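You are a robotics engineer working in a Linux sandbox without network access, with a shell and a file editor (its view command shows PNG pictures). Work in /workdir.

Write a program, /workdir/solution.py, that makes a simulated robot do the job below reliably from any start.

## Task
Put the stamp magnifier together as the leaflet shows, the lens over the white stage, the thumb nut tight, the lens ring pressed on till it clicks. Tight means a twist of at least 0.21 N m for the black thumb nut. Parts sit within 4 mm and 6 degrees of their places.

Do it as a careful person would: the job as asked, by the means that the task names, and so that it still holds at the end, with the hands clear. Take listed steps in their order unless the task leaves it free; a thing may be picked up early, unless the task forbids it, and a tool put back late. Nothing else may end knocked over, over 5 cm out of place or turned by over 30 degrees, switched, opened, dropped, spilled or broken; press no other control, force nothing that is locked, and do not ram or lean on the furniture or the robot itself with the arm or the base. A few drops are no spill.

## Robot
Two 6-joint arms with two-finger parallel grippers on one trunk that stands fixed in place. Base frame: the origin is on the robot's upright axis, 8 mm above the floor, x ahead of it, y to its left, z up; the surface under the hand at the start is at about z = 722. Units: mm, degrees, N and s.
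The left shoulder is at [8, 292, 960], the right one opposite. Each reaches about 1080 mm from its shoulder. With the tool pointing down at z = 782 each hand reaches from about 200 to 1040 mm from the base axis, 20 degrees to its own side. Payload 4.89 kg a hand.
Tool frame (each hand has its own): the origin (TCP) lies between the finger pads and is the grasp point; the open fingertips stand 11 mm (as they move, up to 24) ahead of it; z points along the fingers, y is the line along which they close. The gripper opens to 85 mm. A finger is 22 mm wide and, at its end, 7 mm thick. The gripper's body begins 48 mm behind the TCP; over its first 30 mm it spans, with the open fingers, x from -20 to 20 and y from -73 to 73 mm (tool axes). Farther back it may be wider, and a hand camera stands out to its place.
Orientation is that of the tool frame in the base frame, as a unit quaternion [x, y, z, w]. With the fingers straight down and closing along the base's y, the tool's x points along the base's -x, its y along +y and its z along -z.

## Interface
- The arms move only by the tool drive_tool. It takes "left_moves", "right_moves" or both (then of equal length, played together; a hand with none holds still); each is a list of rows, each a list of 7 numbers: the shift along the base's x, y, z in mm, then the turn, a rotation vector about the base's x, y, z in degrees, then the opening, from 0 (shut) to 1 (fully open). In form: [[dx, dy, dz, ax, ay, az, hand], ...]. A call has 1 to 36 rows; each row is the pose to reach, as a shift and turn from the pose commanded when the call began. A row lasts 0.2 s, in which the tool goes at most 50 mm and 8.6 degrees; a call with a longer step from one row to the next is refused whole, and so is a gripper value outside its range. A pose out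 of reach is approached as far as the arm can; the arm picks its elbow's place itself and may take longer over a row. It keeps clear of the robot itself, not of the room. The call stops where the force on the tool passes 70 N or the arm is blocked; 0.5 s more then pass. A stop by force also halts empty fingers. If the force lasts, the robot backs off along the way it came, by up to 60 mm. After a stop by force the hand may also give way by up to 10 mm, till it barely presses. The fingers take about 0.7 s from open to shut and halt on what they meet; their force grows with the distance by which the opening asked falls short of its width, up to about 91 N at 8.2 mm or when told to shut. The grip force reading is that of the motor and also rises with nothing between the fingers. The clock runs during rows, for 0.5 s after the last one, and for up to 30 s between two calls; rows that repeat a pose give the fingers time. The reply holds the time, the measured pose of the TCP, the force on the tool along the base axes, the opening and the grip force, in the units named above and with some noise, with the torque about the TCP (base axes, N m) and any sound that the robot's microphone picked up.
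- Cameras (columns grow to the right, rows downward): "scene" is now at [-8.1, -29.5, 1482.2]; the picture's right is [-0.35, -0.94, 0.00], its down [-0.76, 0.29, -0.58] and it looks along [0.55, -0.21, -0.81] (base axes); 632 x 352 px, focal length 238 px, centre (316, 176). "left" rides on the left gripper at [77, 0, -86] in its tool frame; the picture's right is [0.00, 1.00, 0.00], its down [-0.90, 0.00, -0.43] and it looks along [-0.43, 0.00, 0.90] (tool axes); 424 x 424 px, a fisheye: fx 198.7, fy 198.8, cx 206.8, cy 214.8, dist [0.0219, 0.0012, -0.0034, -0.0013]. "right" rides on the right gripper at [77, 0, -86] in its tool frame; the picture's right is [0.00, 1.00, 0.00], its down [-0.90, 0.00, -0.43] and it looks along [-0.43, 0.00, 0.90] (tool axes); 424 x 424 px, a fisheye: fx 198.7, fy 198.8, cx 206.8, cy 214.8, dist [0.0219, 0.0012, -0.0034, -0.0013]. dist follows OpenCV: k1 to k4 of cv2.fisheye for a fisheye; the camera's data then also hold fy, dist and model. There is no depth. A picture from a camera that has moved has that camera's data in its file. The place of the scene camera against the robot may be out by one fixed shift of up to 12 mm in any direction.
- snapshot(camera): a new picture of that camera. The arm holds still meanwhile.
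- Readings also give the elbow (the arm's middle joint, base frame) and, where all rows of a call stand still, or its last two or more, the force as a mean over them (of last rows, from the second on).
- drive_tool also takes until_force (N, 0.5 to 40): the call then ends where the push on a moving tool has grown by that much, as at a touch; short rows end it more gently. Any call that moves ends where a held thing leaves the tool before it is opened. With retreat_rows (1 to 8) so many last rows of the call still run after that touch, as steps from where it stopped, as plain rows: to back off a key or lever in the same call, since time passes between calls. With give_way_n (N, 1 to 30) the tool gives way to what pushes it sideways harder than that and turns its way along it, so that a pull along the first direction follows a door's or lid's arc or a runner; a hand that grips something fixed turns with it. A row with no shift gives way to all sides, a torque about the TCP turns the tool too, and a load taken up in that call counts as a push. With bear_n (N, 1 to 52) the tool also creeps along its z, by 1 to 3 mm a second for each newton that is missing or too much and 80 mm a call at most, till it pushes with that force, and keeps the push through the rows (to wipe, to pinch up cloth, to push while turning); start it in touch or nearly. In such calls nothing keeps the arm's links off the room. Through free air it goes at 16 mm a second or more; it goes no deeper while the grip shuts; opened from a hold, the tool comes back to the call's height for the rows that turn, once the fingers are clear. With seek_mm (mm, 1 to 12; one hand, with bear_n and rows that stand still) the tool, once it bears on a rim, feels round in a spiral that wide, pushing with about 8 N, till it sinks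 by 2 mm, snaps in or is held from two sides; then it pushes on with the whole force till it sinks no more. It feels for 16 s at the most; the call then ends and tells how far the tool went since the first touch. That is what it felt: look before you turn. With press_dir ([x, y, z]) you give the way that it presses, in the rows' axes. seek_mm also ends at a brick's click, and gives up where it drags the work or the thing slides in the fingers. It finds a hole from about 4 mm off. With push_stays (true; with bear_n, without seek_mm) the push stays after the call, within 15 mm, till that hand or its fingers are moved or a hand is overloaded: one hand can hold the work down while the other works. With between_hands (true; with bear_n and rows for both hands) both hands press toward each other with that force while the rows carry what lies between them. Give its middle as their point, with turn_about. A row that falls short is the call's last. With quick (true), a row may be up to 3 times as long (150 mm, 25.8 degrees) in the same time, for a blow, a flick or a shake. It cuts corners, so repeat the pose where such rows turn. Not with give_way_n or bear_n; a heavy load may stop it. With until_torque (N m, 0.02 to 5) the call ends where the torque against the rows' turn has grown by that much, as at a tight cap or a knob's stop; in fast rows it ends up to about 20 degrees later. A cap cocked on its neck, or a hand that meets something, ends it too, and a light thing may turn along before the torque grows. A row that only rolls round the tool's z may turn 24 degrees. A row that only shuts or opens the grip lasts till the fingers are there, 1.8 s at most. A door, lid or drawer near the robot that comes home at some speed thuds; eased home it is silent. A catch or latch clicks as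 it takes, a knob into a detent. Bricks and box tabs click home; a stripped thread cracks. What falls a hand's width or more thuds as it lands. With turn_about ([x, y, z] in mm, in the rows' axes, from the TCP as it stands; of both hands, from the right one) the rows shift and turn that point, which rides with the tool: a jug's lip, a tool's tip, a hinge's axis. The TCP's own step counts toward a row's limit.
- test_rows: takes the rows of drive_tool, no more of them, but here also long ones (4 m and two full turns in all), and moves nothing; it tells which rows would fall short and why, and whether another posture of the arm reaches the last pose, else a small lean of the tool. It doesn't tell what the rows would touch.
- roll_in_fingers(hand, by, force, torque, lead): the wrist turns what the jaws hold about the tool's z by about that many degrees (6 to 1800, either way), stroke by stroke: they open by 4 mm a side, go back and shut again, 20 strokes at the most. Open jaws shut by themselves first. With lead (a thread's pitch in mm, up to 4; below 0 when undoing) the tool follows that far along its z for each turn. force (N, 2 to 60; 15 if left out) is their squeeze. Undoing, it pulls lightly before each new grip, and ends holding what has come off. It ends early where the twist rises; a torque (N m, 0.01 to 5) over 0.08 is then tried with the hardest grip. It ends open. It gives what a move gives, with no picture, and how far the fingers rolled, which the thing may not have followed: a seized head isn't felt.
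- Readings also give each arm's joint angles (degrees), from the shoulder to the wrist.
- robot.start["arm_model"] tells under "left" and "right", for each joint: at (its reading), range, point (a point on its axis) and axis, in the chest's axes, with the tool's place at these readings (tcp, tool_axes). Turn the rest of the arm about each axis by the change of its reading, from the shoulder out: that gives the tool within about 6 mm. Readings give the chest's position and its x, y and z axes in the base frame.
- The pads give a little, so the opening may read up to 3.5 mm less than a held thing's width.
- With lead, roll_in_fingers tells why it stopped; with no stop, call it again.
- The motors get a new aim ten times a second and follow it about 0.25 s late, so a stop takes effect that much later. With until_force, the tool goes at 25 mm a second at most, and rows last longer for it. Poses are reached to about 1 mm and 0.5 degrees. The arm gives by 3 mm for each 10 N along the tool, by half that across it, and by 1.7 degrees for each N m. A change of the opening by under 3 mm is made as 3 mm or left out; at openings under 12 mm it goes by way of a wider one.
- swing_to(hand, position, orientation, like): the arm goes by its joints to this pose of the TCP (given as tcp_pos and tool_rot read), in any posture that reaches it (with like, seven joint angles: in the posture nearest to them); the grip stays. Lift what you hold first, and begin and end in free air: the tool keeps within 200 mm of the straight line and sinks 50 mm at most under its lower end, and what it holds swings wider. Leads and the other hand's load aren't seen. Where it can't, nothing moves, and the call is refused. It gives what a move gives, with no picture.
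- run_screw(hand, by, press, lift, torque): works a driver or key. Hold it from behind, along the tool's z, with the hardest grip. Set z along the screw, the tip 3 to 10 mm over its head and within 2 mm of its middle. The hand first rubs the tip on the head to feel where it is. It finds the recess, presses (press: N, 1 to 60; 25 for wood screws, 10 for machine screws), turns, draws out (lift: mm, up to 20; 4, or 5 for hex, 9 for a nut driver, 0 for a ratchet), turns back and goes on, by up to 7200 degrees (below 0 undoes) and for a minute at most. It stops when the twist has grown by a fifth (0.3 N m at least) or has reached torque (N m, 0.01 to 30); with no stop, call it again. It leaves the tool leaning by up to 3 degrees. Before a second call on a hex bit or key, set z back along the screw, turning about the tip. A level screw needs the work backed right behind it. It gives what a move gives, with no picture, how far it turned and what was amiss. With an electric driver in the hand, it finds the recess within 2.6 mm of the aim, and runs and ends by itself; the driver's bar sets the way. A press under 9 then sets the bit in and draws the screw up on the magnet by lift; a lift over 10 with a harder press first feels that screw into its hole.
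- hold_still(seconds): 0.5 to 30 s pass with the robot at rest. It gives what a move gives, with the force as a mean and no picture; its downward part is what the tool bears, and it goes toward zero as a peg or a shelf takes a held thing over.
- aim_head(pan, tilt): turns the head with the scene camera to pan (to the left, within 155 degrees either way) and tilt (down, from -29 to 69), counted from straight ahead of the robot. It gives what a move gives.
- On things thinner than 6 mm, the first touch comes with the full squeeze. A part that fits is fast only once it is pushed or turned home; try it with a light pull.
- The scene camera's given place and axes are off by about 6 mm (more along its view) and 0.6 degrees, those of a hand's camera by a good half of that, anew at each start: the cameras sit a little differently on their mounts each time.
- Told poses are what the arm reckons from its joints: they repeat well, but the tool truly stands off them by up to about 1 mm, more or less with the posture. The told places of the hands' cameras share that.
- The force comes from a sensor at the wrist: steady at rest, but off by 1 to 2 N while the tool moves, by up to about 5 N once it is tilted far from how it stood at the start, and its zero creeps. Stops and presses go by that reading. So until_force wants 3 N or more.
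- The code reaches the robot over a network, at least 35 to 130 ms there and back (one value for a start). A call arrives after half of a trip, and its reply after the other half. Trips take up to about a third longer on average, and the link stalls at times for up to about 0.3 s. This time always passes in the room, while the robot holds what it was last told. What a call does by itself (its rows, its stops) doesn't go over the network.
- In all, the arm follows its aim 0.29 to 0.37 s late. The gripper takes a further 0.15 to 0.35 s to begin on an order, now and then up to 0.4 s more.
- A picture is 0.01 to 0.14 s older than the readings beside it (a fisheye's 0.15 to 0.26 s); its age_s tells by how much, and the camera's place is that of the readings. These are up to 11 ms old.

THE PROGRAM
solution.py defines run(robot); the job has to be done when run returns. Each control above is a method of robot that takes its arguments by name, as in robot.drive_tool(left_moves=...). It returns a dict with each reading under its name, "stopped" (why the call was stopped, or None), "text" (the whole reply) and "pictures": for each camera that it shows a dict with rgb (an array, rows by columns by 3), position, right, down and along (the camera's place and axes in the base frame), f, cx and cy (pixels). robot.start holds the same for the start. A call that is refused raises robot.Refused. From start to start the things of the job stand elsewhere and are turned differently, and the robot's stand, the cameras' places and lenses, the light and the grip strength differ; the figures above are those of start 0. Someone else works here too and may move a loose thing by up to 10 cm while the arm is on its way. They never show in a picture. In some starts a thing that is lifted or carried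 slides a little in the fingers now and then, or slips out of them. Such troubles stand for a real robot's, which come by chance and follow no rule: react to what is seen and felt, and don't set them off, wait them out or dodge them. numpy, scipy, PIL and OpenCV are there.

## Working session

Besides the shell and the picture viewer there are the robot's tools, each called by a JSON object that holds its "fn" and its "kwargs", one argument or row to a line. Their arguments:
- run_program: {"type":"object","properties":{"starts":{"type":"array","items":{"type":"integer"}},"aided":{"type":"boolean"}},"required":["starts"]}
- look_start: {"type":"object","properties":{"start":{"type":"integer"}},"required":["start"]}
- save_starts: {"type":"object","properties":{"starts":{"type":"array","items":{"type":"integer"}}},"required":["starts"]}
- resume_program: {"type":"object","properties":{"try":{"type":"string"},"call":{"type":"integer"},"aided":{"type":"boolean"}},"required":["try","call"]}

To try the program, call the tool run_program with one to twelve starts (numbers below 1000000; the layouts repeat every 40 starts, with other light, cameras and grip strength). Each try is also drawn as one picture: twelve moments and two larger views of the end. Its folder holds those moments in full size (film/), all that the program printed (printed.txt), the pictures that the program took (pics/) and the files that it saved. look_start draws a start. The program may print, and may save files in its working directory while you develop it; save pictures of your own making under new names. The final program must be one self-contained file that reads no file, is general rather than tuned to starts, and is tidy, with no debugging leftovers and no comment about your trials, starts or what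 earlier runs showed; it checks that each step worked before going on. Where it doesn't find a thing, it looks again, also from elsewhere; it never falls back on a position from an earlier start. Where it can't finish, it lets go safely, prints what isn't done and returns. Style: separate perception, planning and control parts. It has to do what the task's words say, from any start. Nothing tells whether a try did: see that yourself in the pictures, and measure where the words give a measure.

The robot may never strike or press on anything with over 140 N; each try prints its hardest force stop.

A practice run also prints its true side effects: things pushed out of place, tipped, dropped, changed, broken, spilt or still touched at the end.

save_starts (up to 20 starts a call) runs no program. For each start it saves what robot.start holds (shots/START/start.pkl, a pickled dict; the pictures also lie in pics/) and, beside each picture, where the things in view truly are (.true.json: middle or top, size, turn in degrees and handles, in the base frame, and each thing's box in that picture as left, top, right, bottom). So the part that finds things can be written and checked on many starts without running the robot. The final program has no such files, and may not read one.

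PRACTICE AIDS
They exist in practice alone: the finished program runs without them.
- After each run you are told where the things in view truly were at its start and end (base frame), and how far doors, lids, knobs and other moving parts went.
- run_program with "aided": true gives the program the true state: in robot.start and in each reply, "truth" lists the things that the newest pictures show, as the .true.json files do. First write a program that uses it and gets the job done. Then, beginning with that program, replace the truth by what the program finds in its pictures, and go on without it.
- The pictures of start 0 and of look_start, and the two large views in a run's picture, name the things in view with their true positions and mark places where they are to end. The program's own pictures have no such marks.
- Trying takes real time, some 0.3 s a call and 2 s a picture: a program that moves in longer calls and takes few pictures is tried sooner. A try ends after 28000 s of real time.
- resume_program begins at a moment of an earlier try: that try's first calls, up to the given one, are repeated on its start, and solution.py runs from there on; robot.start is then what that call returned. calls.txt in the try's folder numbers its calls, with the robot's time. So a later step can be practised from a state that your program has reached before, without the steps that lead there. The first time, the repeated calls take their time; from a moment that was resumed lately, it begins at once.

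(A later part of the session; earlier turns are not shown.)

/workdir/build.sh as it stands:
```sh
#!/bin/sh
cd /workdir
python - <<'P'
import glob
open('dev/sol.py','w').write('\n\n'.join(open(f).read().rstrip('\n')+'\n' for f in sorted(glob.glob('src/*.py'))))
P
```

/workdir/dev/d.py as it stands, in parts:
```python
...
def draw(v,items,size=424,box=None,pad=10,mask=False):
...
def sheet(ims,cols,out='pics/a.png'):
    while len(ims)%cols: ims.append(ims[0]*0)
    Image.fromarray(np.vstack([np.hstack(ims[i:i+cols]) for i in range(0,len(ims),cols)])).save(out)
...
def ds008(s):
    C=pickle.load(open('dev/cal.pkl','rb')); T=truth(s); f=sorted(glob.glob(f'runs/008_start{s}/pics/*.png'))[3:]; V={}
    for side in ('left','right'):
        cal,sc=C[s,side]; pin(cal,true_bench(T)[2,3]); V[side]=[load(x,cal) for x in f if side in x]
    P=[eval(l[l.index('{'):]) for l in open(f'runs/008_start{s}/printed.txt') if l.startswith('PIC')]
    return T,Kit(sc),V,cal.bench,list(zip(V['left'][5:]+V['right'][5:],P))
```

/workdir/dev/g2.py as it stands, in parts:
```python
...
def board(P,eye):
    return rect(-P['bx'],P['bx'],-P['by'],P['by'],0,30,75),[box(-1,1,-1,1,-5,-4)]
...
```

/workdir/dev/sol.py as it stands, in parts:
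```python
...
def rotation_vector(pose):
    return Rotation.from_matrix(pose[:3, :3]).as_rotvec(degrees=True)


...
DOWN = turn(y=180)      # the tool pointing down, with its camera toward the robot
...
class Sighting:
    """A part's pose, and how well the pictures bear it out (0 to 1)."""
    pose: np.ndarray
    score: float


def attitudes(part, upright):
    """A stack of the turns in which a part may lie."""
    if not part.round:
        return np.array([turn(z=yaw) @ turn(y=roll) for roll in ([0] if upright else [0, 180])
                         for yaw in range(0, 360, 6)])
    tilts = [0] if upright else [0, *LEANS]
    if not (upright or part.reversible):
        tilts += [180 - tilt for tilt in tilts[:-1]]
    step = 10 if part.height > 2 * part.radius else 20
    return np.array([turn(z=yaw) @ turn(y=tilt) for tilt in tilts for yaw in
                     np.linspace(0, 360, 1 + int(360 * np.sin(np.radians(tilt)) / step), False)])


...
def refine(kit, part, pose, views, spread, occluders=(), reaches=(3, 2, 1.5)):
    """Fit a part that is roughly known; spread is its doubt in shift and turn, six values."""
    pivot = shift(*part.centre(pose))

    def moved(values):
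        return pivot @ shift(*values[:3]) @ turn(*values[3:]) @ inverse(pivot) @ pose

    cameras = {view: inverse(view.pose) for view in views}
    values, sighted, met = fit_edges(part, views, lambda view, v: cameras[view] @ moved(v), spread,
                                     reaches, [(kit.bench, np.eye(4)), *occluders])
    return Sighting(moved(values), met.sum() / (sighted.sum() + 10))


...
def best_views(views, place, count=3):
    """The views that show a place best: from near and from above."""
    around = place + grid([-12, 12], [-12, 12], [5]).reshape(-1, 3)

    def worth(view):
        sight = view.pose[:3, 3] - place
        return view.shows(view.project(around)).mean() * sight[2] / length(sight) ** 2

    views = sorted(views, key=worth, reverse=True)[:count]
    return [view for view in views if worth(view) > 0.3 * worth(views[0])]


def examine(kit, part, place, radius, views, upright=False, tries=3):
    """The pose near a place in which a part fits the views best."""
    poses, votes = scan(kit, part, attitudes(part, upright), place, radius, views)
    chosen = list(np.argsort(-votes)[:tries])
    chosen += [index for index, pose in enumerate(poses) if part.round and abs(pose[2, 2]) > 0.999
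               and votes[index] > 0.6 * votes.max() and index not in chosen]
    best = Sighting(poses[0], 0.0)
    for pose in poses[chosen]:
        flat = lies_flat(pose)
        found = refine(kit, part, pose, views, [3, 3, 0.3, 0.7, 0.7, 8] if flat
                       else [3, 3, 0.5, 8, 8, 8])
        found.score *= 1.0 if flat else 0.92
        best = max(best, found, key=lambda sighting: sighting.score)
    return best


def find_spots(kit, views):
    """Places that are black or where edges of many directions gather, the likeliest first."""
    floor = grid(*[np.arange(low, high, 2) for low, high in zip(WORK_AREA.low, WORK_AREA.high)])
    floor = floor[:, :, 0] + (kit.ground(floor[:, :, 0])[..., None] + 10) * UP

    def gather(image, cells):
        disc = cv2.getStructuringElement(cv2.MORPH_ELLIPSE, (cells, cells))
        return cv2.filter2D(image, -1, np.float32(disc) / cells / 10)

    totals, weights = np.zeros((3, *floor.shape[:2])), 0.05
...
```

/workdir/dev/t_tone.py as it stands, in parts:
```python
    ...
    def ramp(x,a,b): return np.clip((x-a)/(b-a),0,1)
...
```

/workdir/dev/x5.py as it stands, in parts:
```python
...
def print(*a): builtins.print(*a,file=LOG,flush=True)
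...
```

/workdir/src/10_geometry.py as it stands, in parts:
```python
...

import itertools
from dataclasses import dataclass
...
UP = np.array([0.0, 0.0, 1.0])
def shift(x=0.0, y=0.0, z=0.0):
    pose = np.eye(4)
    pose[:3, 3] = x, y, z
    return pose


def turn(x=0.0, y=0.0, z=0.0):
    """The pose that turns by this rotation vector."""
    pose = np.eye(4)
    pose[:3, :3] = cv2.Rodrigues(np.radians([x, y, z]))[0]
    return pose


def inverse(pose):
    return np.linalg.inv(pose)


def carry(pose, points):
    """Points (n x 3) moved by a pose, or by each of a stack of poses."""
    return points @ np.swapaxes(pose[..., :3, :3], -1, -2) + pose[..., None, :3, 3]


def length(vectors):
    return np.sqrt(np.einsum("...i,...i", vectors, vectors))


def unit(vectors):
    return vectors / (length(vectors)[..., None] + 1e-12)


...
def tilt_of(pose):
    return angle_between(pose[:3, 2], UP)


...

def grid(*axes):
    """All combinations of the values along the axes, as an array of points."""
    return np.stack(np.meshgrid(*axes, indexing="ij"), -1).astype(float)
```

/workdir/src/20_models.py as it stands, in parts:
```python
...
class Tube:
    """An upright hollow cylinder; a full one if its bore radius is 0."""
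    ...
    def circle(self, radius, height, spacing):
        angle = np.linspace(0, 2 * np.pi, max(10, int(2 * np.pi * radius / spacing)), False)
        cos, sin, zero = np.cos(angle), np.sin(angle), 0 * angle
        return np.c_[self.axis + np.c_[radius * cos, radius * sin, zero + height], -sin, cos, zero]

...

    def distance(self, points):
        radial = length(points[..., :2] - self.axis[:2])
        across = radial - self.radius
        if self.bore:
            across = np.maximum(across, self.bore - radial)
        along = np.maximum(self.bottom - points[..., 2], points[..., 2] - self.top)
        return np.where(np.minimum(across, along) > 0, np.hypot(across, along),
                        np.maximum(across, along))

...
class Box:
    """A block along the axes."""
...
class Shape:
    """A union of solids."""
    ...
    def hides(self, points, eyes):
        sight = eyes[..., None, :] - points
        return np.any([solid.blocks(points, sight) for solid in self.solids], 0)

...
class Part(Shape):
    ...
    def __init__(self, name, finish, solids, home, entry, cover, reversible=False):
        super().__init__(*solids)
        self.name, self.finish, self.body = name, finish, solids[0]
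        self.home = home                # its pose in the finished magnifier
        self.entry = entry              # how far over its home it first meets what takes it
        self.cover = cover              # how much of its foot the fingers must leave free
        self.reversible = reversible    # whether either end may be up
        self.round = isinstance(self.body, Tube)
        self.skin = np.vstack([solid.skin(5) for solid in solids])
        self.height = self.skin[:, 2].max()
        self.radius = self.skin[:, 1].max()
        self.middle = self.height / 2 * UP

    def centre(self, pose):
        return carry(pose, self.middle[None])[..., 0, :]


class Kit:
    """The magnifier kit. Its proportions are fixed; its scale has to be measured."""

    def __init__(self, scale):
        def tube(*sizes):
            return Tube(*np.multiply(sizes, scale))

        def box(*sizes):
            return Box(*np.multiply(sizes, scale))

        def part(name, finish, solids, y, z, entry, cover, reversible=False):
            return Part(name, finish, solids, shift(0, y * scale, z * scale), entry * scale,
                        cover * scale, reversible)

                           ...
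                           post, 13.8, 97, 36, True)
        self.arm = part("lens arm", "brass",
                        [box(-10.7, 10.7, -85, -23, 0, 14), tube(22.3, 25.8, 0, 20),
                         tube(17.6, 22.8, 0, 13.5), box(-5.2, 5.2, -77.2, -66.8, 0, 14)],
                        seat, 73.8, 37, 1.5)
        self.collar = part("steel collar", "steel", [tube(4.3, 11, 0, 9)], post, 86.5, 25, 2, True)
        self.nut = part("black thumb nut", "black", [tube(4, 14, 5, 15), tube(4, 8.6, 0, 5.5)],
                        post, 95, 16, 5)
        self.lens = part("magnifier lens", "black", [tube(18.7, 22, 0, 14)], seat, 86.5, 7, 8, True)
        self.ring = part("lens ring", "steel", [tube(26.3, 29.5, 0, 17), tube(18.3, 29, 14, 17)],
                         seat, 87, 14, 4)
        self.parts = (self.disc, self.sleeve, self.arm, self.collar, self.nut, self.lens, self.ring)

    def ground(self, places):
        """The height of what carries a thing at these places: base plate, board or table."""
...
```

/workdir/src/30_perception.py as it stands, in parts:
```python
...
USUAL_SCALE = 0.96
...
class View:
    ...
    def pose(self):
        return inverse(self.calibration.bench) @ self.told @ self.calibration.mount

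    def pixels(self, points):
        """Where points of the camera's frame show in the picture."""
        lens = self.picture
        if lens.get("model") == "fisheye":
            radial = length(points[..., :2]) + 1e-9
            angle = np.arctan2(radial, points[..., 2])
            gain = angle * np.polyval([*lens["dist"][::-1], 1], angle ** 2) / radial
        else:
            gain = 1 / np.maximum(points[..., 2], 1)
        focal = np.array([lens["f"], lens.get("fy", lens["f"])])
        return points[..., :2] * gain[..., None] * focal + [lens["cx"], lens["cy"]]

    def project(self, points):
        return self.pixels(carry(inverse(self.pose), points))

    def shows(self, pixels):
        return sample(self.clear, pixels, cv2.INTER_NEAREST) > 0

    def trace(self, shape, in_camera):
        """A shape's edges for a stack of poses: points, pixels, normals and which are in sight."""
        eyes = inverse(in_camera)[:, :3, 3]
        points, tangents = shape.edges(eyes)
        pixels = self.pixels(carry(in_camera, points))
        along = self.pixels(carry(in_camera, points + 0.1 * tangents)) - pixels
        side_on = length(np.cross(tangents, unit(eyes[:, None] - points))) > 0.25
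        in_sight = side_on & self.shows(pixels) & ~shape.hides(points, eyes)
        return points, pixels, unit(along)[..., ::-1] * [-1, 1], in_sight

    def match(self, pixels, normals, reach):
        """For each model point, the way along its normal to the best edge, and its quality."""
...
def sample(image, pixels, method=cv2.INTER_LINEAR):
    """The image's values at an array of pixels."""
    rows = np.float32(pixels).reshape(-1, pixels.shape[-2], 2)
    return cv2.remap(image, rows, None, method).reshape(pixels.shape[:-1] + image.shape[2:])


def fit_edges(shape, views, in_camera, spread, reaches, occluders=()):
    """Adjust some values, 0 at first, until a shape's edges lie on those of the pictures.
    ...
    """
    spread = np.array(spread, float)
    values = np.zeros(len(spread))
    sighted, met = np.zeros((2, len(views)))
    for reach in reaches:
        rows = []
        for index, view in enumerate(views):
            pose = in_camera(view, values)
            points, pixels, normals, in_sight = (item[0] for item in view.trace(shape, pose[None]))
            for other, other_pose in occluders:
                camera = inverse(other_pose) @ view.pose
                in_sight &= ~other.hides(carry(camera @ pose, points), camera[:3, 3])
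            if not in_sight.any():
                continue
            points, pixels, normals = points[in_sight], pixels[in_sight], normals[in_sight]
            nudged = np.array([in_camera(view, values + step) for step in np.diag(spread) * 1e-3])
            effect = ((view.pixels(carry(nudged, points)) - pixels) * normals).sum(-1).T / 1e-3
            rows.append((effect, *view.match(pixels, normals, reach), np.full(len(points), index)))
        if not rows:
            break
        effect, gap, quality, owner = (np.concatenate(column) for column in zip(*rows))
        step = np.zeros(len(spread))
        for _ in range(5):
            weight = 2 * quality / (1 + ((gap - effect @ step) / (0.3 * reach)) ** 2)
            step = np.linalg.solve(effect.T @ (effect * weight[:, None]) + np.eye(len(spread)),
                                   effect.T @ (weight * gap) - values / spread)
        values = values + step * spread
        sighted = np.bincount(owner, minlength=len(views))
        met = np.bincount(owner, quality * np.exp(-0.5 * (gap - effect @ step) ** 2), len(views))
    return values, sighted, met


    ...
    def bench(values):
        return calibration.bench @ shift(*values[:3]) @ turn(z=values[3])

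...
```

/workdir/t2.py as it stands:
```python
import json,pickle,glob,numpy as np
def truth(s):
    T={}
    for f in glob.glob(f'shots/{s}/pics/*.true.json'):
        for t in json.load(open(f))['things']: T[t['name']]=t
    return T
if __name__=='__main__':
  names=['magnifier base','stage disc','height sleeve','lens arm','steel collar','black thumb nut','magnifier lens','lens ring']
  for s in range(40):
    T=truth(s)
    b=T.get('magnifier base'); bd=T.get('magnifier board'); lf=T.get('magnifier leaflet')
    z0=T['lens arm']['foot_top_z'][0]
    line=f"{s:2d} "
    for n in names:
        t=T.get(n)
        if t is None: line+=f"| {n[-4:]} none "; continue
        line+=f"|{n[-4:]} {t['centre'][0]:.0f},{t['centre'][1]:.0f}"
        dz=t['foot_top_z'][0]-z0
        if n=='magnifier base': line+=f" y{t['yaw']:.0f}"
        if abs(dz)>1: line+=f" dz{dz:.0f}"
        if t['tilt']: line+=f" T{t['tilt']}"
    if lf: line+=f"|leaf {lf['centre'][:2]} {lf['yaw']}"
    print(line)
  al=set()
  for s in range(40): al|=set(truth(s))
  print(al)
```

View /workdir/pics/a.png

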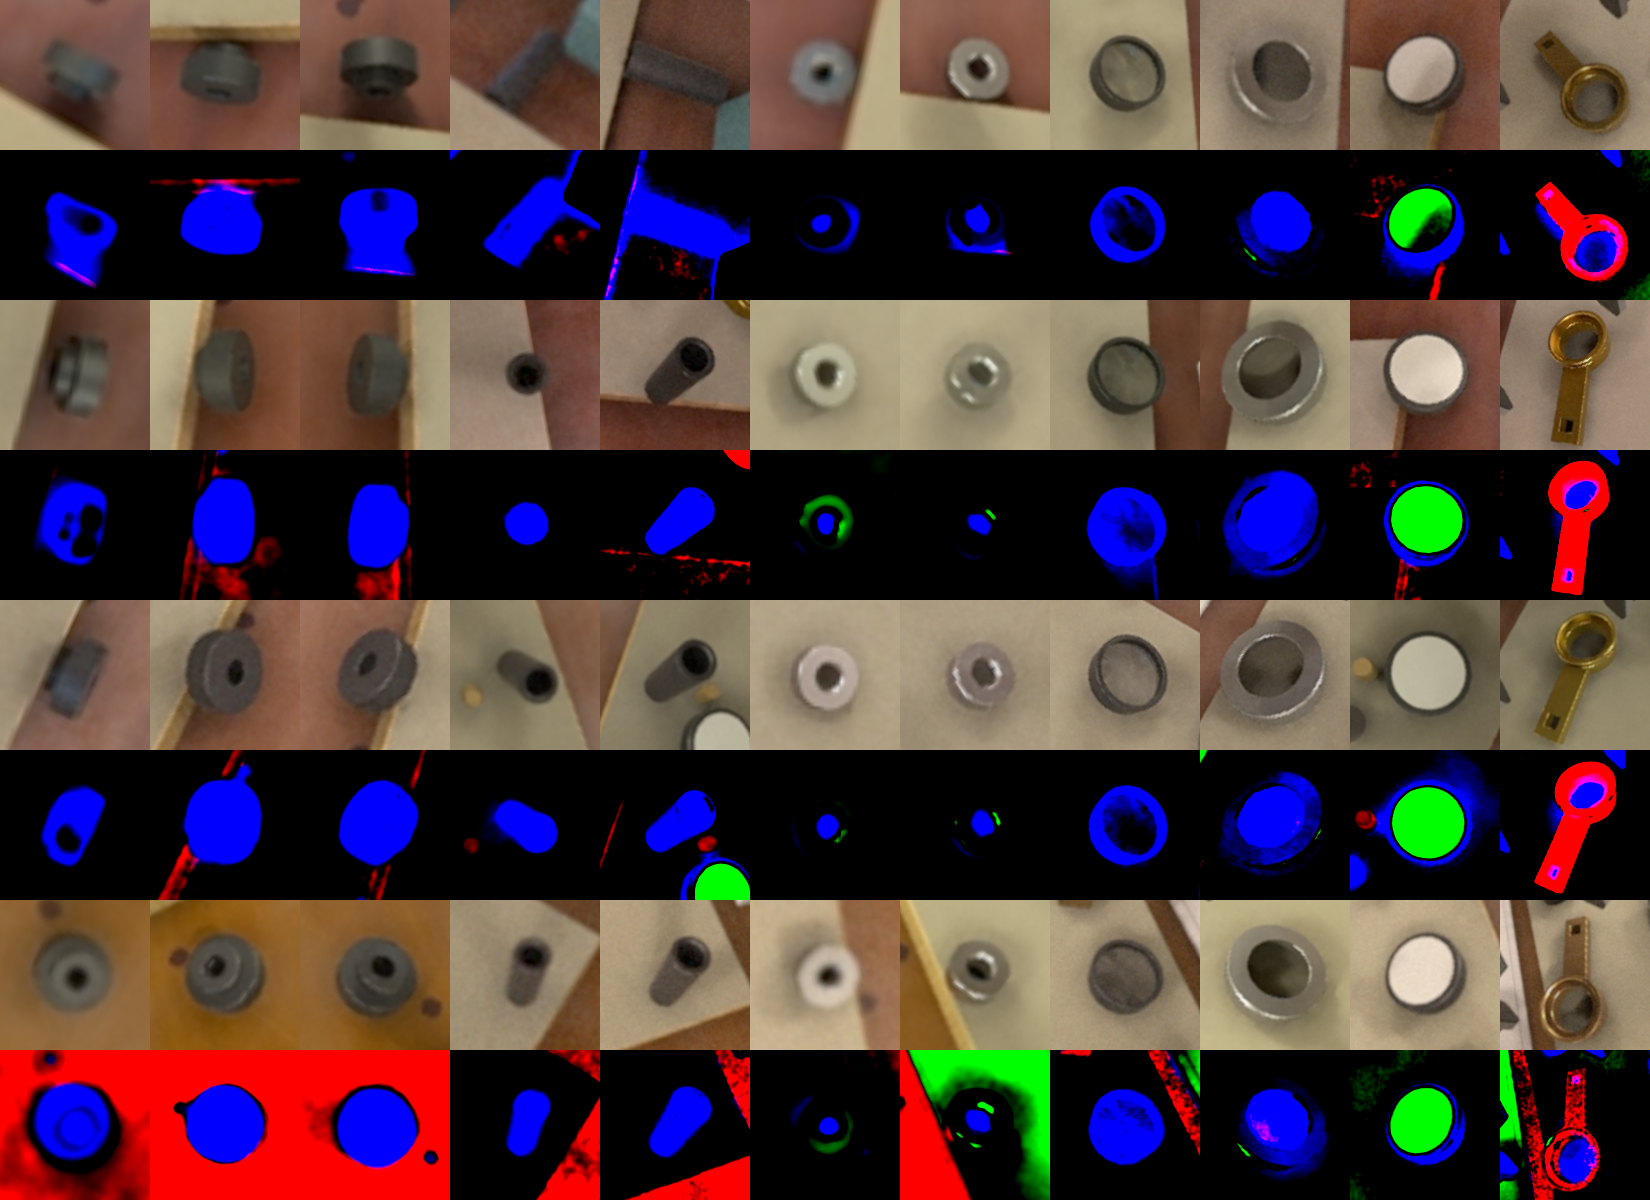

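```bash
cd /workdir && python - <<'E'
s=open('src/20_models.py').read()
s=s.replace('''    def distance(self, points):
        return np.min([solid.distance(points) for solid in self.solids], 0)
''','''    def distance(self, points):
        return np.min([solid.distance(points) for solid in self.solids], 0)

    def prominence(self, points, tangents, eyes):
        """How much each edge point counts when it is looked for in a picture."""
        return np.ones(points.shape[:-1])
''')
s=s.replace('''        self.middle = self.height / 2 * UP

    def centre(self, pose):
        return carry(pose, self.middle[None])[..., 0, :]
''','''        self.middle = self.height / 2 * UP
        self.hull = Shape(*[Tube(0, solid.radius, solid.bottom, solid.top)
                            if isinstance(solid, Tube) else solid for solid in solids])

    def centre(self, pose):
        return carry(pose, self.middle[None])[0]

    def outward(self, points, tangents, eyes):
        """For edge points on the outline the way out of it, and 0 for all others."""
        sight = unit(points - eyes[:, None])
        across, behind = unit(np.cross(sight, tangents)), points + 200 * sight
        inside = [1.0 * self.hull.hides(behind + 1.2 * side * across, eyes) for side in (-1, 1)]
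        return across * (inside[0] - inside[1])[..., None]

    def prominence(self, points, tangents, eyes):
        if self.finish != "black":
            return super().prominence(points, tangents, eyes)
        return 0.3 + 0.7 * length(self.outward(points, tangents, eyes))
''')
s=s.replace('"magnifier lens", "black"','"magnifier lens", "glass"')
open('src/20_models.py','w').write(s)

s=open('src/30_perception.py').read()
s=s.replace('''        """A shape's edges for a stack of poses: points, pixels, normals and which are in sight."""''','''        """A shape's edges for a stack of poses: points, pixels, normals, weights (0 if hidden)."""''')
s=s.replace('''        return points, pixels, unit(along)[..., ::-1] * [-1, 1], in_sight
''','''        return (points, pixels, unit(along)[..., ::-1] * [-1, 1],
                in_sight * shape.prominence(points, tangents, eyes))
''')
s=s.replace('''            points, pixels, normals, in_sight = (item[0] for item in view.trace(shape, pose[None]))
''','''            points, pixels, normals, counts = (item[0] for item in view.trace(shape, pose[None]))
            in_sight = counts > 0
''')
s=s.replace('''            rows.append((effect, *view.match(pixels, normals, reach), np.full(len(points), index)))
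''','''            rows.append((effect, *view.match(pixels, normals, reach), counts[in_sight],
                         np.full(len(points), index)))
''')
s=s.replace('''        effect, gap, quality, owner = (np.concatenate(column) for column in zip(*rows))
''','''        effect, gap, quality, counts, owner = (np.concatenate(column) for column in zip(*rows))
        quality = quality * counts
''')
s=s.replace("np.bincount(owner, minlength=len(views))","np.bincount(owner, counts, len(views))")
s=s.replace('''    def pixels(self, points):''','''    @functools.cached_property
    def tones(self):
        """Per pixel: brightness, redness and yellowness, as logarithms against the board's felt."""
        pixels = self.project(Kit(USUAL_SCALE).board.skin(20) * [0.9, 0.9, 0])
        felt = sample(self.rgb, pixels)[self.shows(pixels)]
        felt = np.median(felt if len(felt) > 20 else self.rgb[self.clear > 0], 0)
        red, green, blue = cv2.split(np.log((cv2.GaussianBlur(self.rgb, (0, 0), 0.6) + 4)
                                            / (felt + 4)))
        return np.dstack([green, red - green, green - blue])

    @functools.cached_property
    def blackness(self):
        return ramp(self.tones[..., 0] + 2.5 * abs(self.tones[..., 1]), -0.35, -0.8)

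    def pixels(self, points):''')
open('src/30_perception.py','w').write(s)

s=open('src/10_geometry.py').read()
s=s.replace("import itertools","import functools\nimport itertools")
s=s.replace('''def grid(''','''def ramp(value, zero, one):
    return np.clip((value - zero) / (one - zero), 0, 1)


def grid(''')
open('src/10_geometry.py','w').write(s)
E
cat > src/35_parts.py <<'E'
# ---- The parts -----------------------------------------------------------------------------------

WORK_AREA = Box(-260, 215, -460, 460, 0, 1)
LEANS = (12, 25, 40, 55, 72, 90)
FLAT = 5.0              # a part that leans less than this lies on a face or on its side
SURE, LIKELY = 0.48, 0.25       # scores of a sighting


@dataclass
class Sighting:
    """A part's pose, and how well the pictures bear it out (0 to 1)."""
    part: Part
    pose: np.ndarray
    score: float

    @property
    def centre(self):
        return self.part.centre(self.pose)

    def distance(self, points):
        return self.part.hull.distance(carry(inverse(self.pose), np.atleast_2d(points)))

    def overlaps(self, other):
        return min(self.distance(other.centre)[0], other.distance(self.centre)[0],
                   self.distance(carry(other.pose, other.part.skin)).min() + 5) < 0


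def best_of(sightings):
    return max(sightings, key=lambda sighting: sighting.score, default=None)


def attitudes(part, upright):
    """A stack of the turns in which a part may lie."""
    if not part.round:
        return np.array([turn(z=yaw) @ turn(y=roll) for roll in ([0] if upright else [0, 180])
                         for yaw in range(0, 360, 6)])
    tilts = [0] if upright else [0, *LEANS]
    if not (upright or part.reversible):
        tilts += [180 - tilt for tilt in tilts[:-1]]
    step = 12 if part.height > 2 * part.radius else 20
    return np.array([turn(z=yaw) @ turn(y=tilt) for tilt in tilts for yaw in
                     np.linspace(0, 360, 1 + int(360 * np.sin(np.radians(tilt)) / step), False)])


def lies_flat(pose):
    return abs((tilt_of(pose) + 45) % 90 - 45) < FLAT


def finish_match(part, pose, view):
    """How well the colours at a pose suit the part's finish, from 0 to 1."""
    eye = (inverse(pose) @ view.pose)[:3, 3]

    def values(image, points):
        pixels = view.project(carry(pose, points))
        shown = view.shows(pixels) & ~part.hull.hides(points, eye)
        return sample(image, pixels)[shown if shown.any() else ~shown]

    brightness, redness, yellowness = np.median(values(view.tones, part.skin), 0)
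    if part.finish == "brass":
        return ramp(yellowness, 0.05, 0.2)
    grey = ramp(max(abs(redness), yellowness), 0.45, 0.22)
    from_above = eye[2] > part.height / 2
    face = grid([-1, 0, 1], [-1, 0, 1], [0]).reshape(-1, 3) * part.radius / 3
    face = np.median(values(view.tones, face + part.height * from_above * UP)[:, 0])
    black = values(view.blackness, part.skin).mean()
    if part.finish == "steel":
        return grey * ramp(brightness, -1.3, -0.7)
    if part.finish == "glass":
        return grey * ramp(black, 0.1, 0.4) * (1 - 0.7 * ramp(face, -0.1, 0.2))
    if part.finish == "enamel":
        return grey * ramp(black, 0.1, 0.3) * ramp(face, *((-0.4, 0) if from_above else (-0.4, -1)))
    points, tangents = part.edges(eye[None])
    outward = part.outward(points, tangents, eye[None])
    spill = values(view.blackness, (points + 3 * outward)[length(outward) > 0]).mean()
    return grey * ramp(black, 0.3, 0.8) * (1 - 0.6 * spill)


def plausibility(kit, part, pose):
    """Less than 1 for a pose that cuts into the bench, or that leans with nothing to lean on."""
    skin = carry(pose, part.skin)
    gaps = kit.bench.distance(skin)
    propped = gaps[skin[:, 2] > skin[:, 2].min() + 4].min() < 2.5
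    return (0.5 + 0.5 * ramp(gaps.min(), -6, -2)) * (1 if lies_flat(pose) else 0.95 if propped else 0.75)


def refine(kit, part, pose, views, spread, occluders=(), reaches=(3, 2, 1.5)):
    """Fit a part that is roughly known; spread is its doubt in shift and turn, six values."""
    pivot = shift(*part.centre(pose))
    local = inverse(pivot) @ pose

    def moved(values):
        return pivot @ shift(*values[:3]) @ turn(*values[3:]) @ local

    cameras = {view: inverse(view.pose) for view in views}
    values, sighted, met = fit_edges(part, views, lambda view, v: cameras[view] @ moved(v), spread,
                                     reaches, [(kit.bench, np.eye(4)), *occluders])
    return Sighting(part, moved(values), met.sum() / (sighted.sum() + 5))


def scan(kit, part, turns, place, radius, views):
    """For each turn, the resting pose near a place that the pictures agree with most, and how."""
    offsets = grid(*[np.arange(-radius, radius + 0.1, 1.5)] * 2, [0]).reshape(-1, 3)
    places = offsets[length(offsets) <= radius] + [place[0], place[1], 0]
    turns = turns @ shift(*-part.middle)
    skin = carry(turns, part.skin)
    drop = skin[..., 2].min(1)
    foot = (skin[..., 2] < drop[:, None] + 0.3)[..., None]
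    contact = (skin * foot).sum(1) / foot.sum(1)
    centres = places + (kit.ground(places + contact[:, None]) - drop[:, None])[..., None] * UP
    poses = turns.copy()
    poses[:, :3, 3] += centres.mean(1)
    votes, totals = np.zeros(centres.shape[:2]), np.full(len(turns), 5.0)
    for view in views:
        in_camera = inverse(view.pose) @ poses
        points, pixels, normals, weights = view.trace(part, in_camera)
        x, y = np.moveaxis(normals, -1, 0)
        cues = [(view.edge_map, pixels, weights[..., None] * np.dstack([x * x - y * y, 2 * x * y, 0 * x]))]
        if part.finish == "black":
            eyes = inverse(in_camera)[:, :3, 3]
            outward = part.outward(*part.edges(eyes), eyes)
            cues += [(view.blackness[..., None], view.pixels(carry(in_camera, points - 2 * side * outward)),
                      side * length(outward)[..., None] * (weights > 0)[..., None]) for side in (-1, 1)]
        moves = np.float32(view.project(centres) - view.project(centres.mean(1, keepdims=True)))
        for (image, spots, factors), index in itertools.product(cues, range(len(turns))):
            used = factors[index].any(1)
            if used.any():
                found = sample(image, np.float32(spots[index, used]) + moves[index, :, None])
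                votes[index] += np.tensordot(found, np.float32(factors[index, used]))
        totals += weights.sum(1)
    best = votes.argmax(1)
    poses = np.array([shift(*centres[index, best[index]]) for index in range(len(turns))]) @ turns
    return poses, votes.max(1) / totals


def best_views(views, place, count=3):
    """The views that show a place best: from near and from above."""
    around = place + grid([-12, 12], [-12, 12], [5]).reshape(-1, 3)

    def worth(view):
        sight = view.pose[:3, 3] - place
        return view.shows(view.project(around)).mean() * sight[2] / length(sight) ** 2

    views = sorted(views, key=worth, reverse=True)[:count]
    return [view for view in views if worth(view) > 0.2 * worth(views[0])]


def examine(kit, part, place, radius, views, upright=False, tries=3):
    """The pose near a place in which a part fits the views best."""
    poses, votes = scan(kit, part, attitudes(part, upright), place, radius, views)
    order = np.argsort(-votes)
    flats = {round(poses[index, 2, 2]): index for index in order[::-1]
             if lies_flat(poses[index]) and votes[index] > 0.6 * votes.max()}
    sightings = []
    for index in {*order[:tries], *flats.values()}:
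        lean = 0.3 if lies_flat(poses[index]) else 8
        found = refine(kit, part, poses[index], views, [3, 3, 0.3, lean, lean, 8])
        found.score *= (plausibility(kit, part, found.pose)
                        * np.mean([finish_match(part, found.pose, view) for view in views]))
        sightings.append(found)
    return best_of(sightings)


def find_spots(kit, views):
    """Places that are black or where edges of many directions gather, the likeliest first."""
    floor = grid(*[np.arange(low, high, 2) for low, high in zip(WORK_AREA.low, WORK_AREA.high)])
    floor = floor[:, :, 0] + (kit.ground(floor[:, :, 0])[..., None] + 10) * UP

    def gather(image, cells):
        disc = cv2.getStructuringElement(cv2.MORPH_ELLIPSE, (cells, cells))
        return cv2.filter2D(image, -1, np.float32(disc) / cells / 10)

    totals, weights = np.zeros((3, *floor.shape[:2])), 0.05
    for view in views:
        unknown = np.float32(view.clear)
        _, pixels, _, counts = view.trace(kit.bench, inverse(view.pose)[None])
        for x, y in np.rint(pixels[counts > 0]).astype(int):
            cv2.circle(unknown, (x, y), 3, 0, -1)
        strong = view.edge_map * (view.edge_map[..., 2] ** 3 * unknown)[..., None]
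        pixels = view.project(floor)
        shown = view.shows(pixels)
        edges = sample(cv2.GaussianBlur(strong, (0, 0), 1), pixels)
        cues = [mean[..., 2] - length(mean[..., :2])
                for mean in (gather(edges, 15), gather(edges, 31))]
        cues.append(0.4 * gather(sample(view.blackness, pixels) * shown, 11))
        weight = shown * unit(view.pose[:3, 3] - floor)[..., 2] ** 4
        totals, weights = totals + weight * cues, weights + weight
    peaks = []
    for cue in totals / weights:
        cue = cv2.GaussianBlur(cue, (0, 0), 2)
        top = (cue == cv2.dilate(cue, np.ones((13, 13)))) & (cue > 0.04)
        peaks += zip(cue[top], floor[top])
    spots = []
    for _, place in sorted(peaks, key=lambda peak: -peak[0]):
        if all(length(place - spot) > 7 for spot in spots):
            spots.append(place)
    return spots


def detect(kit, parts, views, known=(), spot_limit=36):
    """Sightings of the parts, the best first; no two of them, nor a known one, share a place."""
    spots = [(spot, best_views(views, spot)) for spot in find_spots(kit, views)]
    spots = [(spot, seen_in) for spot, seen_in in spots if len(seen_in) > 1][:spot_limit]
    found, kept = [], []
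    for upright in (True, False):
        sure = [sighting for sighting in kept if sighting.score > SURE]
        wanted = [part for part in parts if all(part is not other.part for other in sure)]
        for spot, seen_in in spots:
            if all(other.distance(spot) > 5 for other in (*sure, *known)):
                found += [examine(kit, part, spot, max(12, part.height / 3), seen_in, upright, 2)
                          for part in wanted]
        kept = []
        for sighting in sorted(found, key=lambda sighting: -sighting.score):
            if sighting.score > LIKELY / 2 and not any(map(sighting.overlaps, (*kept, *known))):
                kept.append(sighting)
    return kept
E
./build.sh
cat >> dev/d.py <<'E'
def tcentre(K,f): return carry(f.pose,np.array([[0,-29.5*K.scale*(f.part.name=='lens arm'),f.part.height/2]]))[0]
E
cat > dev/t_seed.py <<'E'
from d import *
ims=[]
for s in (34,25,39,15):
    T,K,V,B,CL=ds008(s); VV=V['left'][:5]+V['right'][:5]; t=time.time(); R=detect(K,K.parts,VV); print(s,round(time.time()-t))
    for p in K.parts:
        c=carry(inverse(B),np.array([T[p.name]['centre']]))[0]
        line=f'  {p.name[-4:]} T{T[p.name]["tilt"]} '+' '.join(f'[{r.score:.2f} t{tilt_of(r.pose):.0f} e{length(tcentre(K,r)-c):.0f}]' for r in [r for r in R if r.part is p][:2])
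        cl=[x for x in CL if x[1]['name']==p.name]; vs=[x[0] for x in cl]; c=carry(inverse(vs[0].calibration.bench),np.array([cl[0][1]['centre']]))[0]
        r=[r for r in R if r.part is p][0]; t=time.time()
        f=examine(K,p,r.centre if p is K.arm else c,10,vs,tries=5); print(line.ljust(50),f'close {f.score:.2f} t{tilt_of(f.pose):.0f}',tcentre(K,f)-c,round(time.time()-t,1))
        ims+=[draw(v,[(p,f.pose)],200,'fit') for v in vs[:1]]
sheet(ims,7)
E
python dev/t_seed.py
```

```text
34 23
  disc T0 [0.48 t0 e1]                             close 0.74 t0 [0.05 0.07 1.27] 0.2Traceback (most recent call last):
  File "/workdir/dev/t_seed.py", line 11, in <module>
    ims+=[draw(v,[(p,f.pose)],200,'fit') for v in vs[:1]]
          ~~~~^^^^^^^^^^^^^^^^^^^^^^^^^^
  File "/workdir/dev/d.py", line 24, in draw
    if ok.any(): d,w=v.match(px[ok],n[ok],1.5); P+=list(zip(px[ok],d,w))
                             ~~^^^^
IndexError: arrays used as indices must be of integer (or boolean) type
```

View /workdir/pics/a.png

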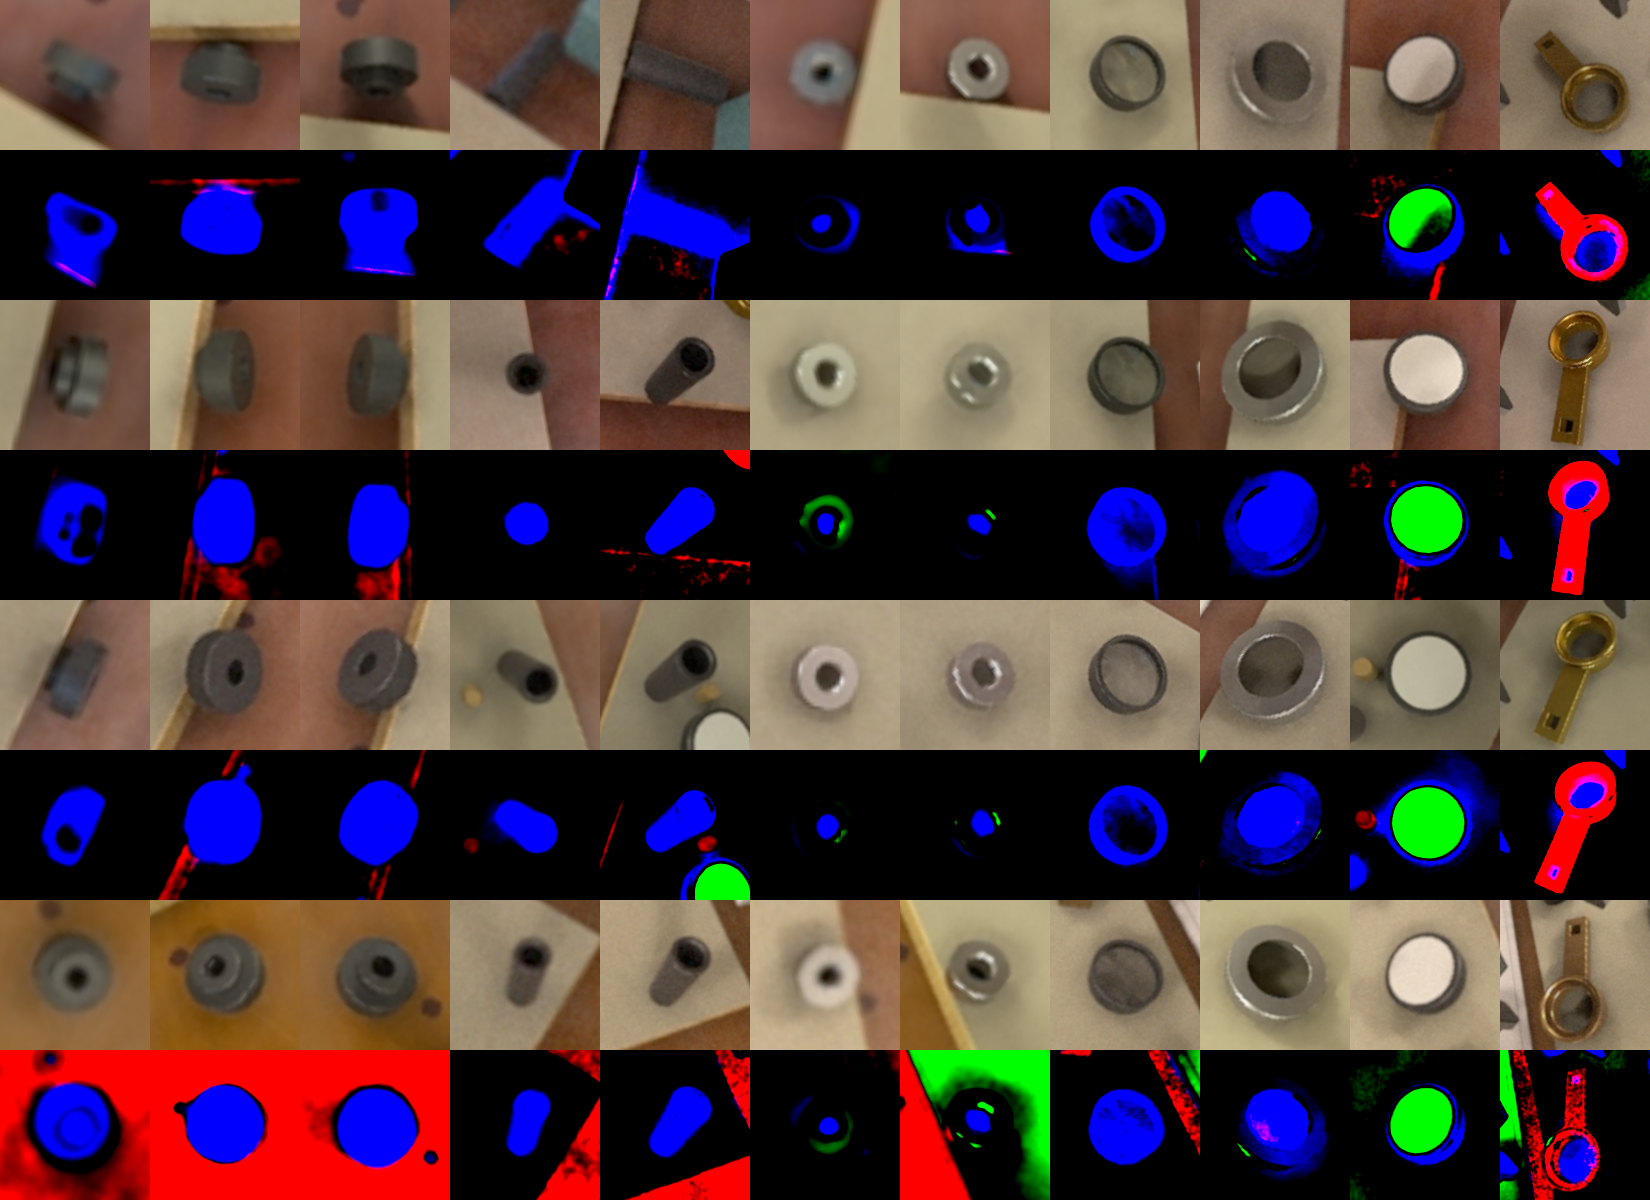

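```bash
cd /workdir && sed -i 's/        if ok.any(): d,w=v.match/        ok=ok>0\n        if ok.any(): d,w=v.match/' dev/d.py && sed -i "s/r=\[r for r in R if r.part is p\]\[0\]/r=[r for r in R if r.part is K.arm][0]/" dev/t_seed.py && python dev/t_seed.py
```

```text
34 23
  disc T0 [0.48 t0 e1]                             close 0.74 t0 [0.05 0.07 1.27] 0.2
  eeve T90 [0.31 t90 e5]                           close 0.36 t90 [-0.11  0.39  0.27] 0.2
   arm T0 [0.53 t0 e1]                             close 0.51 t0 [-0.09 -0.3   0.65] 0.3
  llar T0 [0.58 t0 e1] [0.18 t0 e458]              close 0.47 t0 [-0.29 -0.49  0.27] 0.1
   nut T90 [0.24 t90 e1]                           close 0.36 t90 [0.8  0.34 1.1 ] 0.2
  lens T0 [0.56 t0 e1]                             close 0.56 t0 [ 0.86 -0.15  1.11] 0.1
  ring T0 [0.49 t1 e1] [0.14 t0 e187]              close 0.35 t0 [0.84 0.45 0.46] 0.2
25 19
  disc T23 [0.70 t24 e1]                           close 0.71 t22 [-0.01  0.35  1.44] 0.2
  eeve T0 [0.58 t0 e1] [0.13 t0 e27]               close 0.65 t0 [0.14 0.9  0.28] 0.2
   arm T0 [0.58 t0 e1]                             close 0.61 t1 [ 0.83  0.49 -0.24] 0.3
  llar T0 [0.56 t0 e1] [0.16 t0 e204]              close 0.52 t0 [ 0.49  1.13 -0.31] 0.1
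   nut T90 [0.25 t90 e1]                           close 0.38 t90 [1.21 1.14 0.13] 0.2
  lens T0 [0.56 t0 e1]                             close 0.54 t0 [0.59 0.96 0.23] 0.1
  ring T0 [0.53 t1 e1]                             close 0.51 t0 [0.92 0.65 1.25] 0.2
39 15
  disc T0 [0.70 t0 e2]                             close 0.72 t0 [0.7  0.52 0.6 ] 0.2
  eeve T0 [0.67 t0 e1]                             close 0.51 t0 [0.   0.05 0.34] 0.2
   arm T0 [0.49 t0 e1]                             close 0.53 t1 [ 0.97 -0.03  0.38] 0.3
  llar T0 [0.60 t0 e1] [0.16 t0 e402]              close 0.50 t0 [1.34 0.66 0.57] 0.1
   nut T67 [0.28 t70 e1]                           close 0.39 t67 [ 1.61 -0.21  1.34] 0.2
  lens T0 [0.62 t0 e2]                             close 0.61 t0 [1.26 0.16 1.55] 0.1
  ring T0 [0.51 t0 e2]                             close 0.44 t0 [1.09 0.76 1.51] 0.2
15 33
  disc T0 [0.79 t0 e0]                             close 0.75 t0 [-0.07 -0.23  0.93] 0.2
  eeve T0 [0.44 t2 e2] [0.21 t42 e370]             close 0.55 t0 [0.62 0.48 0.1 ] 0.2
   arm T0 [0.55 t0 e1]                             close 0.54 t1 [ 0.51 -0.28 -1.51] 0.3
  llar T0 [0.55 t0 e0] [0.15 t0 e451]              close 0.58 t5 [-0.26  0.13  2.05] 0.1
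   nut T180 [0.24 t180 e1]                         close 0.56 t180 [0.34 0.89 0.23] 0.2
  lens T0 [0.46 t0 e1] [0.35 t21 e9]               close 0.44 t0 [ 0.12  0.4  -0.33] 0.1
  ring T0 [0.51 t0 e1] [0.15 t0 e348]              close 0.50 t0 [0.21 0.07 0.76] 0.2
```

```bash
cd /workdir && cat > src/40_planning.py <<'E'
# ==================================================================================================
# Planning
# ==================================================================================================

SIDES = {"left": 1, "right": -1}
SHOULDER = np.array([60.0, 420.0, 960.0])       # the left arm's first axis, in the base frame
WRIST_BEHIND_TCP, WRIST_LINK, WRIST_OFFSET, WRIST_RADIUS = 242.0, 100.0, 134.0, 52.0
ARM_SPAN = 200.0, 802.0                         # from the shoulder to the wrist, with ease
ROLL_LIMIT = 165.0
TILT_LIMIT = 60.5


class Posture:
    """How an arm stands for a tool pose that is given in the robot's base frame."""

    def __init__(self, side, tool):
        sign, approach = SIDES[side], tool[:3, 2]
        shoulder = SHOULDER * [1, sign, 1]
        wrist = tool[:3, 3] - WRIST_BEHIND_TCP * approach
        x, y, _ = wrist - shoulder
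        heading = np.arctan2(y, x) + sign * np.arcsin(min(1, WRIST_OFFSET / np.hypot(x, y)))
        ahead = np.array([np.cos(heading), np.sin(heading), 0])
        across = np.cross(UP, ahead)
        link = unit(np.cross(approach, across))
        bend = wrist - WRIST_LINK * link
        forearm = bend + sign * WRIST_OFFSET * across
        self.heading = np.degrees(heading)
        self.roll = np.degrees(np.arctan2(np.cross(link, tool[:3, 0]) @ approach,
                                          -link @ tool[:3, 0]))
        self.joints = np.array([wrist, wrist - 15 * approach, (wrist + bend) / 2, bend,
                                (bend + forearm) / 2, forearm])
        self.reachable = (ARM_SPAN[0] < length(forearm - shoulder) < ARM_SPAN[1]
                          and (forearm - shoulder) @ ahead > 150 and abs(self.roll) < ROLL_LIMIT)
E
./build.sh; cat dev/sol.py - > solution.py <<'E'
def run(robot):
    rng=np.random.default_rng(0); log=open('log.txt','w'); S=robot.start; n=0
    for k in range(260):
        side=['left','right'][k%2]; T0=shift(*S[side+'_tcp_pos']); T0[:3,:3]=Rotation.from_quat(S[side+'_tool_rot']).as_matrix()
        p=[rng.uniform(350,950),SIDES[side]*rng.uniform(-100,520),775]; az=rng.choice(8)*45; t=rng.choice([0,35,58]); yaw=rng.choice([0,180])
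        T=shift(*p)@turn(z=az)@turn(y=t)@turn(z=yaw)@DOWN; P=Posture(side,T)
        if not P.reachable and n>3: continue
        n+=not P.reachable
        r=robot.test_rows(**{side+'_moves':[[*map(float,T[:3,3]-T0[:3,3]),*map(float,rotation_vector(T@inverse(T0))),.5]]})
        print(side,np.round(p),az,t,yaw,P.reachable,round(P.roll),list(r),repr(r['text']),file=log,flush=True)
E
```

```text
(no output)
```

{"fn": "run_program", "kwargs": {
  "starts": [2]
}}

```text
start 2: the program ran to its end; ended at 16 s after 199 calls; force stops 0; side effects: none; picture: runs/011_start2/film.png
truly, at the start (base frame, mm): stage disc middle [821.0, 137.0, 753.0], turned -177.0 degrees; height sleeve middle [620.0, 199.0, 775.0], turned -25.0 degrees; lens arm middle [772.0, -1.0, 756.0], turned -124.0 degrees; steel collar middle [609.0, -226.0, 750.0], turned 165.0 degrees; magnifier lens middle [724.0, -292.0, 753.0], turned -170.0 degrees; black thumb nut middle [579.0, -327.0, 753.0], turned -141.0 degrees; lens ring middle [759.0, -161.0, 754.0], turned 90.0 degrees; postage printer print key middle [873.0, -483.0, 862.0], slid to -0.0 (shut 0.0, open 3.0); postage printer middle [885.0, -486.0, 794.0], turned -100.0 degrees; picture postcard middle [1053.0, -383.0, 1041.0], turned -100.0 degrees; library seal press lever middle [754.0, 492.0, 865.0], turned to -0.0 degrees (shut 0.0, open 26.0); numbering press knob middle [574.0, -644.0, 807.0], turned to -0.0 degrees (shut 0.0, open 18.0); picture postcard middle [1037.0, -472.0, 1176.0], turned -100.0 degrees; magnifier base middle [646.0, -72.0, 800.0], turned -100.0 degrees; picture postcard middle [1066.0, -304.0, 1176.0], turned -100.0 degrees; magnifier board middle [689.0, -80.0, 746.0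], turned -100.0 degrees
truly, at the end (base frame, mm): stage disc middle [821.0, 137.0, 753.0], turned -177.0 degrees; height sleeve middle [620.0, 199.0, 775.0], turned -25.0 degrees; lens arm middle [772.0, -1.0, 756.0], turned -124.0 degrees; steel collar middle [609.0, -226.0, 750.0], turned 165.0 degrees; magnifier lens middle [724.0, -292.0, 753.0], turned -170.0 degrees; black thumb nut middle [579.0, -327.0, 753.0], turned -141.0 degrees; lens ring middle [759.0, -161.0, 754.0], turned 90.0 degrees; postage printer print key middle [873.0, -483.0, 862.0], slid to -0.0 (shut 0.0, open 3.0); postage printer middle [885.0, -486.0, 794.0], turned -100.0 degrees; picture postcard middle [1053.0, -383.0, 1041.0], turned -100.0 degrees; library seal press lever middle [754.0, 492.0, 865.0], turned to -0.0 degrees (shut 0.0, open 26.0); numbering press knob middle [574.0, -644.0, 807.0], turned to -0.0 degrees (shut 0.0, open 18.0); picture postcard middle [1037.0, -472.0, 1176.0], turned -100.0 degrees; magnifier base middle [646.0, -72.0, 800.0], turned -100.0 degrees; picture postcard middle [1066.0, -304.0, 1176.0], turned -100.0 degrees; magnifier board middle [689.0, -80.0, 746.0], turned -100.0 degrees
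truly, parts that move: postage printer print key slides from 0 (shut) to 3 (open) mm: -0 at the start, -0 to -0 on the way, -0 at the end; library seal press lever turns from 0 (shut) to 26 (open) degrees: -0 at the start, -0 to -0 on the way, -0 at the end; numbering press knob turns from 0 (shut) to 18 (open) degrees: -0 at the start, -0 to -0 on the way, -0 at the end
```

```bash
cd /workdir && f=$(ls -d runs/*_start2 | tail -1)/log.txt; wc -l $f; head -3 $f | cut -c1-400; sed 's/.*\] //' $f | sed 's/[0-9.]\+/N/g' | sort | uniq -c | cut -c1-330
```

```text
199 runs/011_start2/log.txt
left [732.  67. 775.] 90 0 0 True 108 ['stopped', 'text', 'every row is in reach', 'pictures'] 'every row is in reach'
right [ 838. -466.  775.] 0 35 180 False -171 ['stopped', 'text', 'right hand would fall short', 'pictures'] 'right hand would fall short: row 1 (row 1: joint 3, 6 at its end (1 is at the shoulder); short by 27.0 mm and 16.0 degrees; no clear posture reaches the last pose from here; it does with the tool turned by [17.0, -21.0, -12.0] degrees about the base axes)'
left [788. 237. 775.] 180 58 0 False -177 ['stopped', 'text', 'left hand would fall short', 'pictures'] 'left hand would fall short: row 1 (row 1: joint 6 at its end (1 is at the shoulder); short by 13.0 mm and 8.0 degrees; another posture of the arm reaches the last pose)'
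    192 'every row is in reach'
      3 'left hand would fall short: row N (row N: joint N at its end (N is at the shoulder); short by N mm and N degrees; another posture of the arm reaches the last pose)'
      1 'left hand would fall short: row N (row N: joint N at its end (N is at the shoulder); short by N mm and N degrees; no clear posture reaches the last pose from here)'
      2 degrees about the base axes)"
      1 degrees about the base axes)'
```

```bash
cd /workdir && grep -v "'every row is in reach'$" runs/011_start2/log.txt | sed "s/\['stopped.*'pictures'\]//" | cut -c1-170
```

```text
right [ 838. -466.  775.] 0 35 180 False -171  'right hand would fall short: row 1 (row 1: joint 3, 6 at its end (1 is at the shoulder); short by 27.0 mm and 16.0 degrees
left [788. 237. 775.] 180 58 0 False -177  'left hand would fall short: row 1 (row 1: joint 6 at its end (1 is at the shoulder); short by 13.0 mm and 8.0 degrees; another
left [788.   9. 775.] 0 58 0 False 9  'left hand would fall short: row 1 (row 1: joint 3 at its end (1 is at the shoulder); short by 118.0 mm and 18.0 degrees; no clear p
left [425. 316. 775.] 180 35 0 False 174  "left hand would fall short: row 1 (row 1: the arm would meet the robot's body; short by 45.0 mm and 24.0 degrees; no clear post
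left [587.  44. 775.] 180 58 0 True -161  'left hand would fall short: row 1 (row 1: joint 6 at its end (1 is at the shoulder); short by 36.0 mm and 22.0 degrees; another
left [570. 136. 775.] 0 0 180 True -164  'left hand would fall short: row 1 (row 1: joint 6 at its end (1 is at the shoulder); short by 29.0 mm and 20.0 degrees; another 
right [ 454. -139.  775.] 180 58 0 True 161  "right hand would fall short: row 1 (row 1: the arm would meet the robot's body; short by 21.0 mm and 9.0 degrees; no clear p
```

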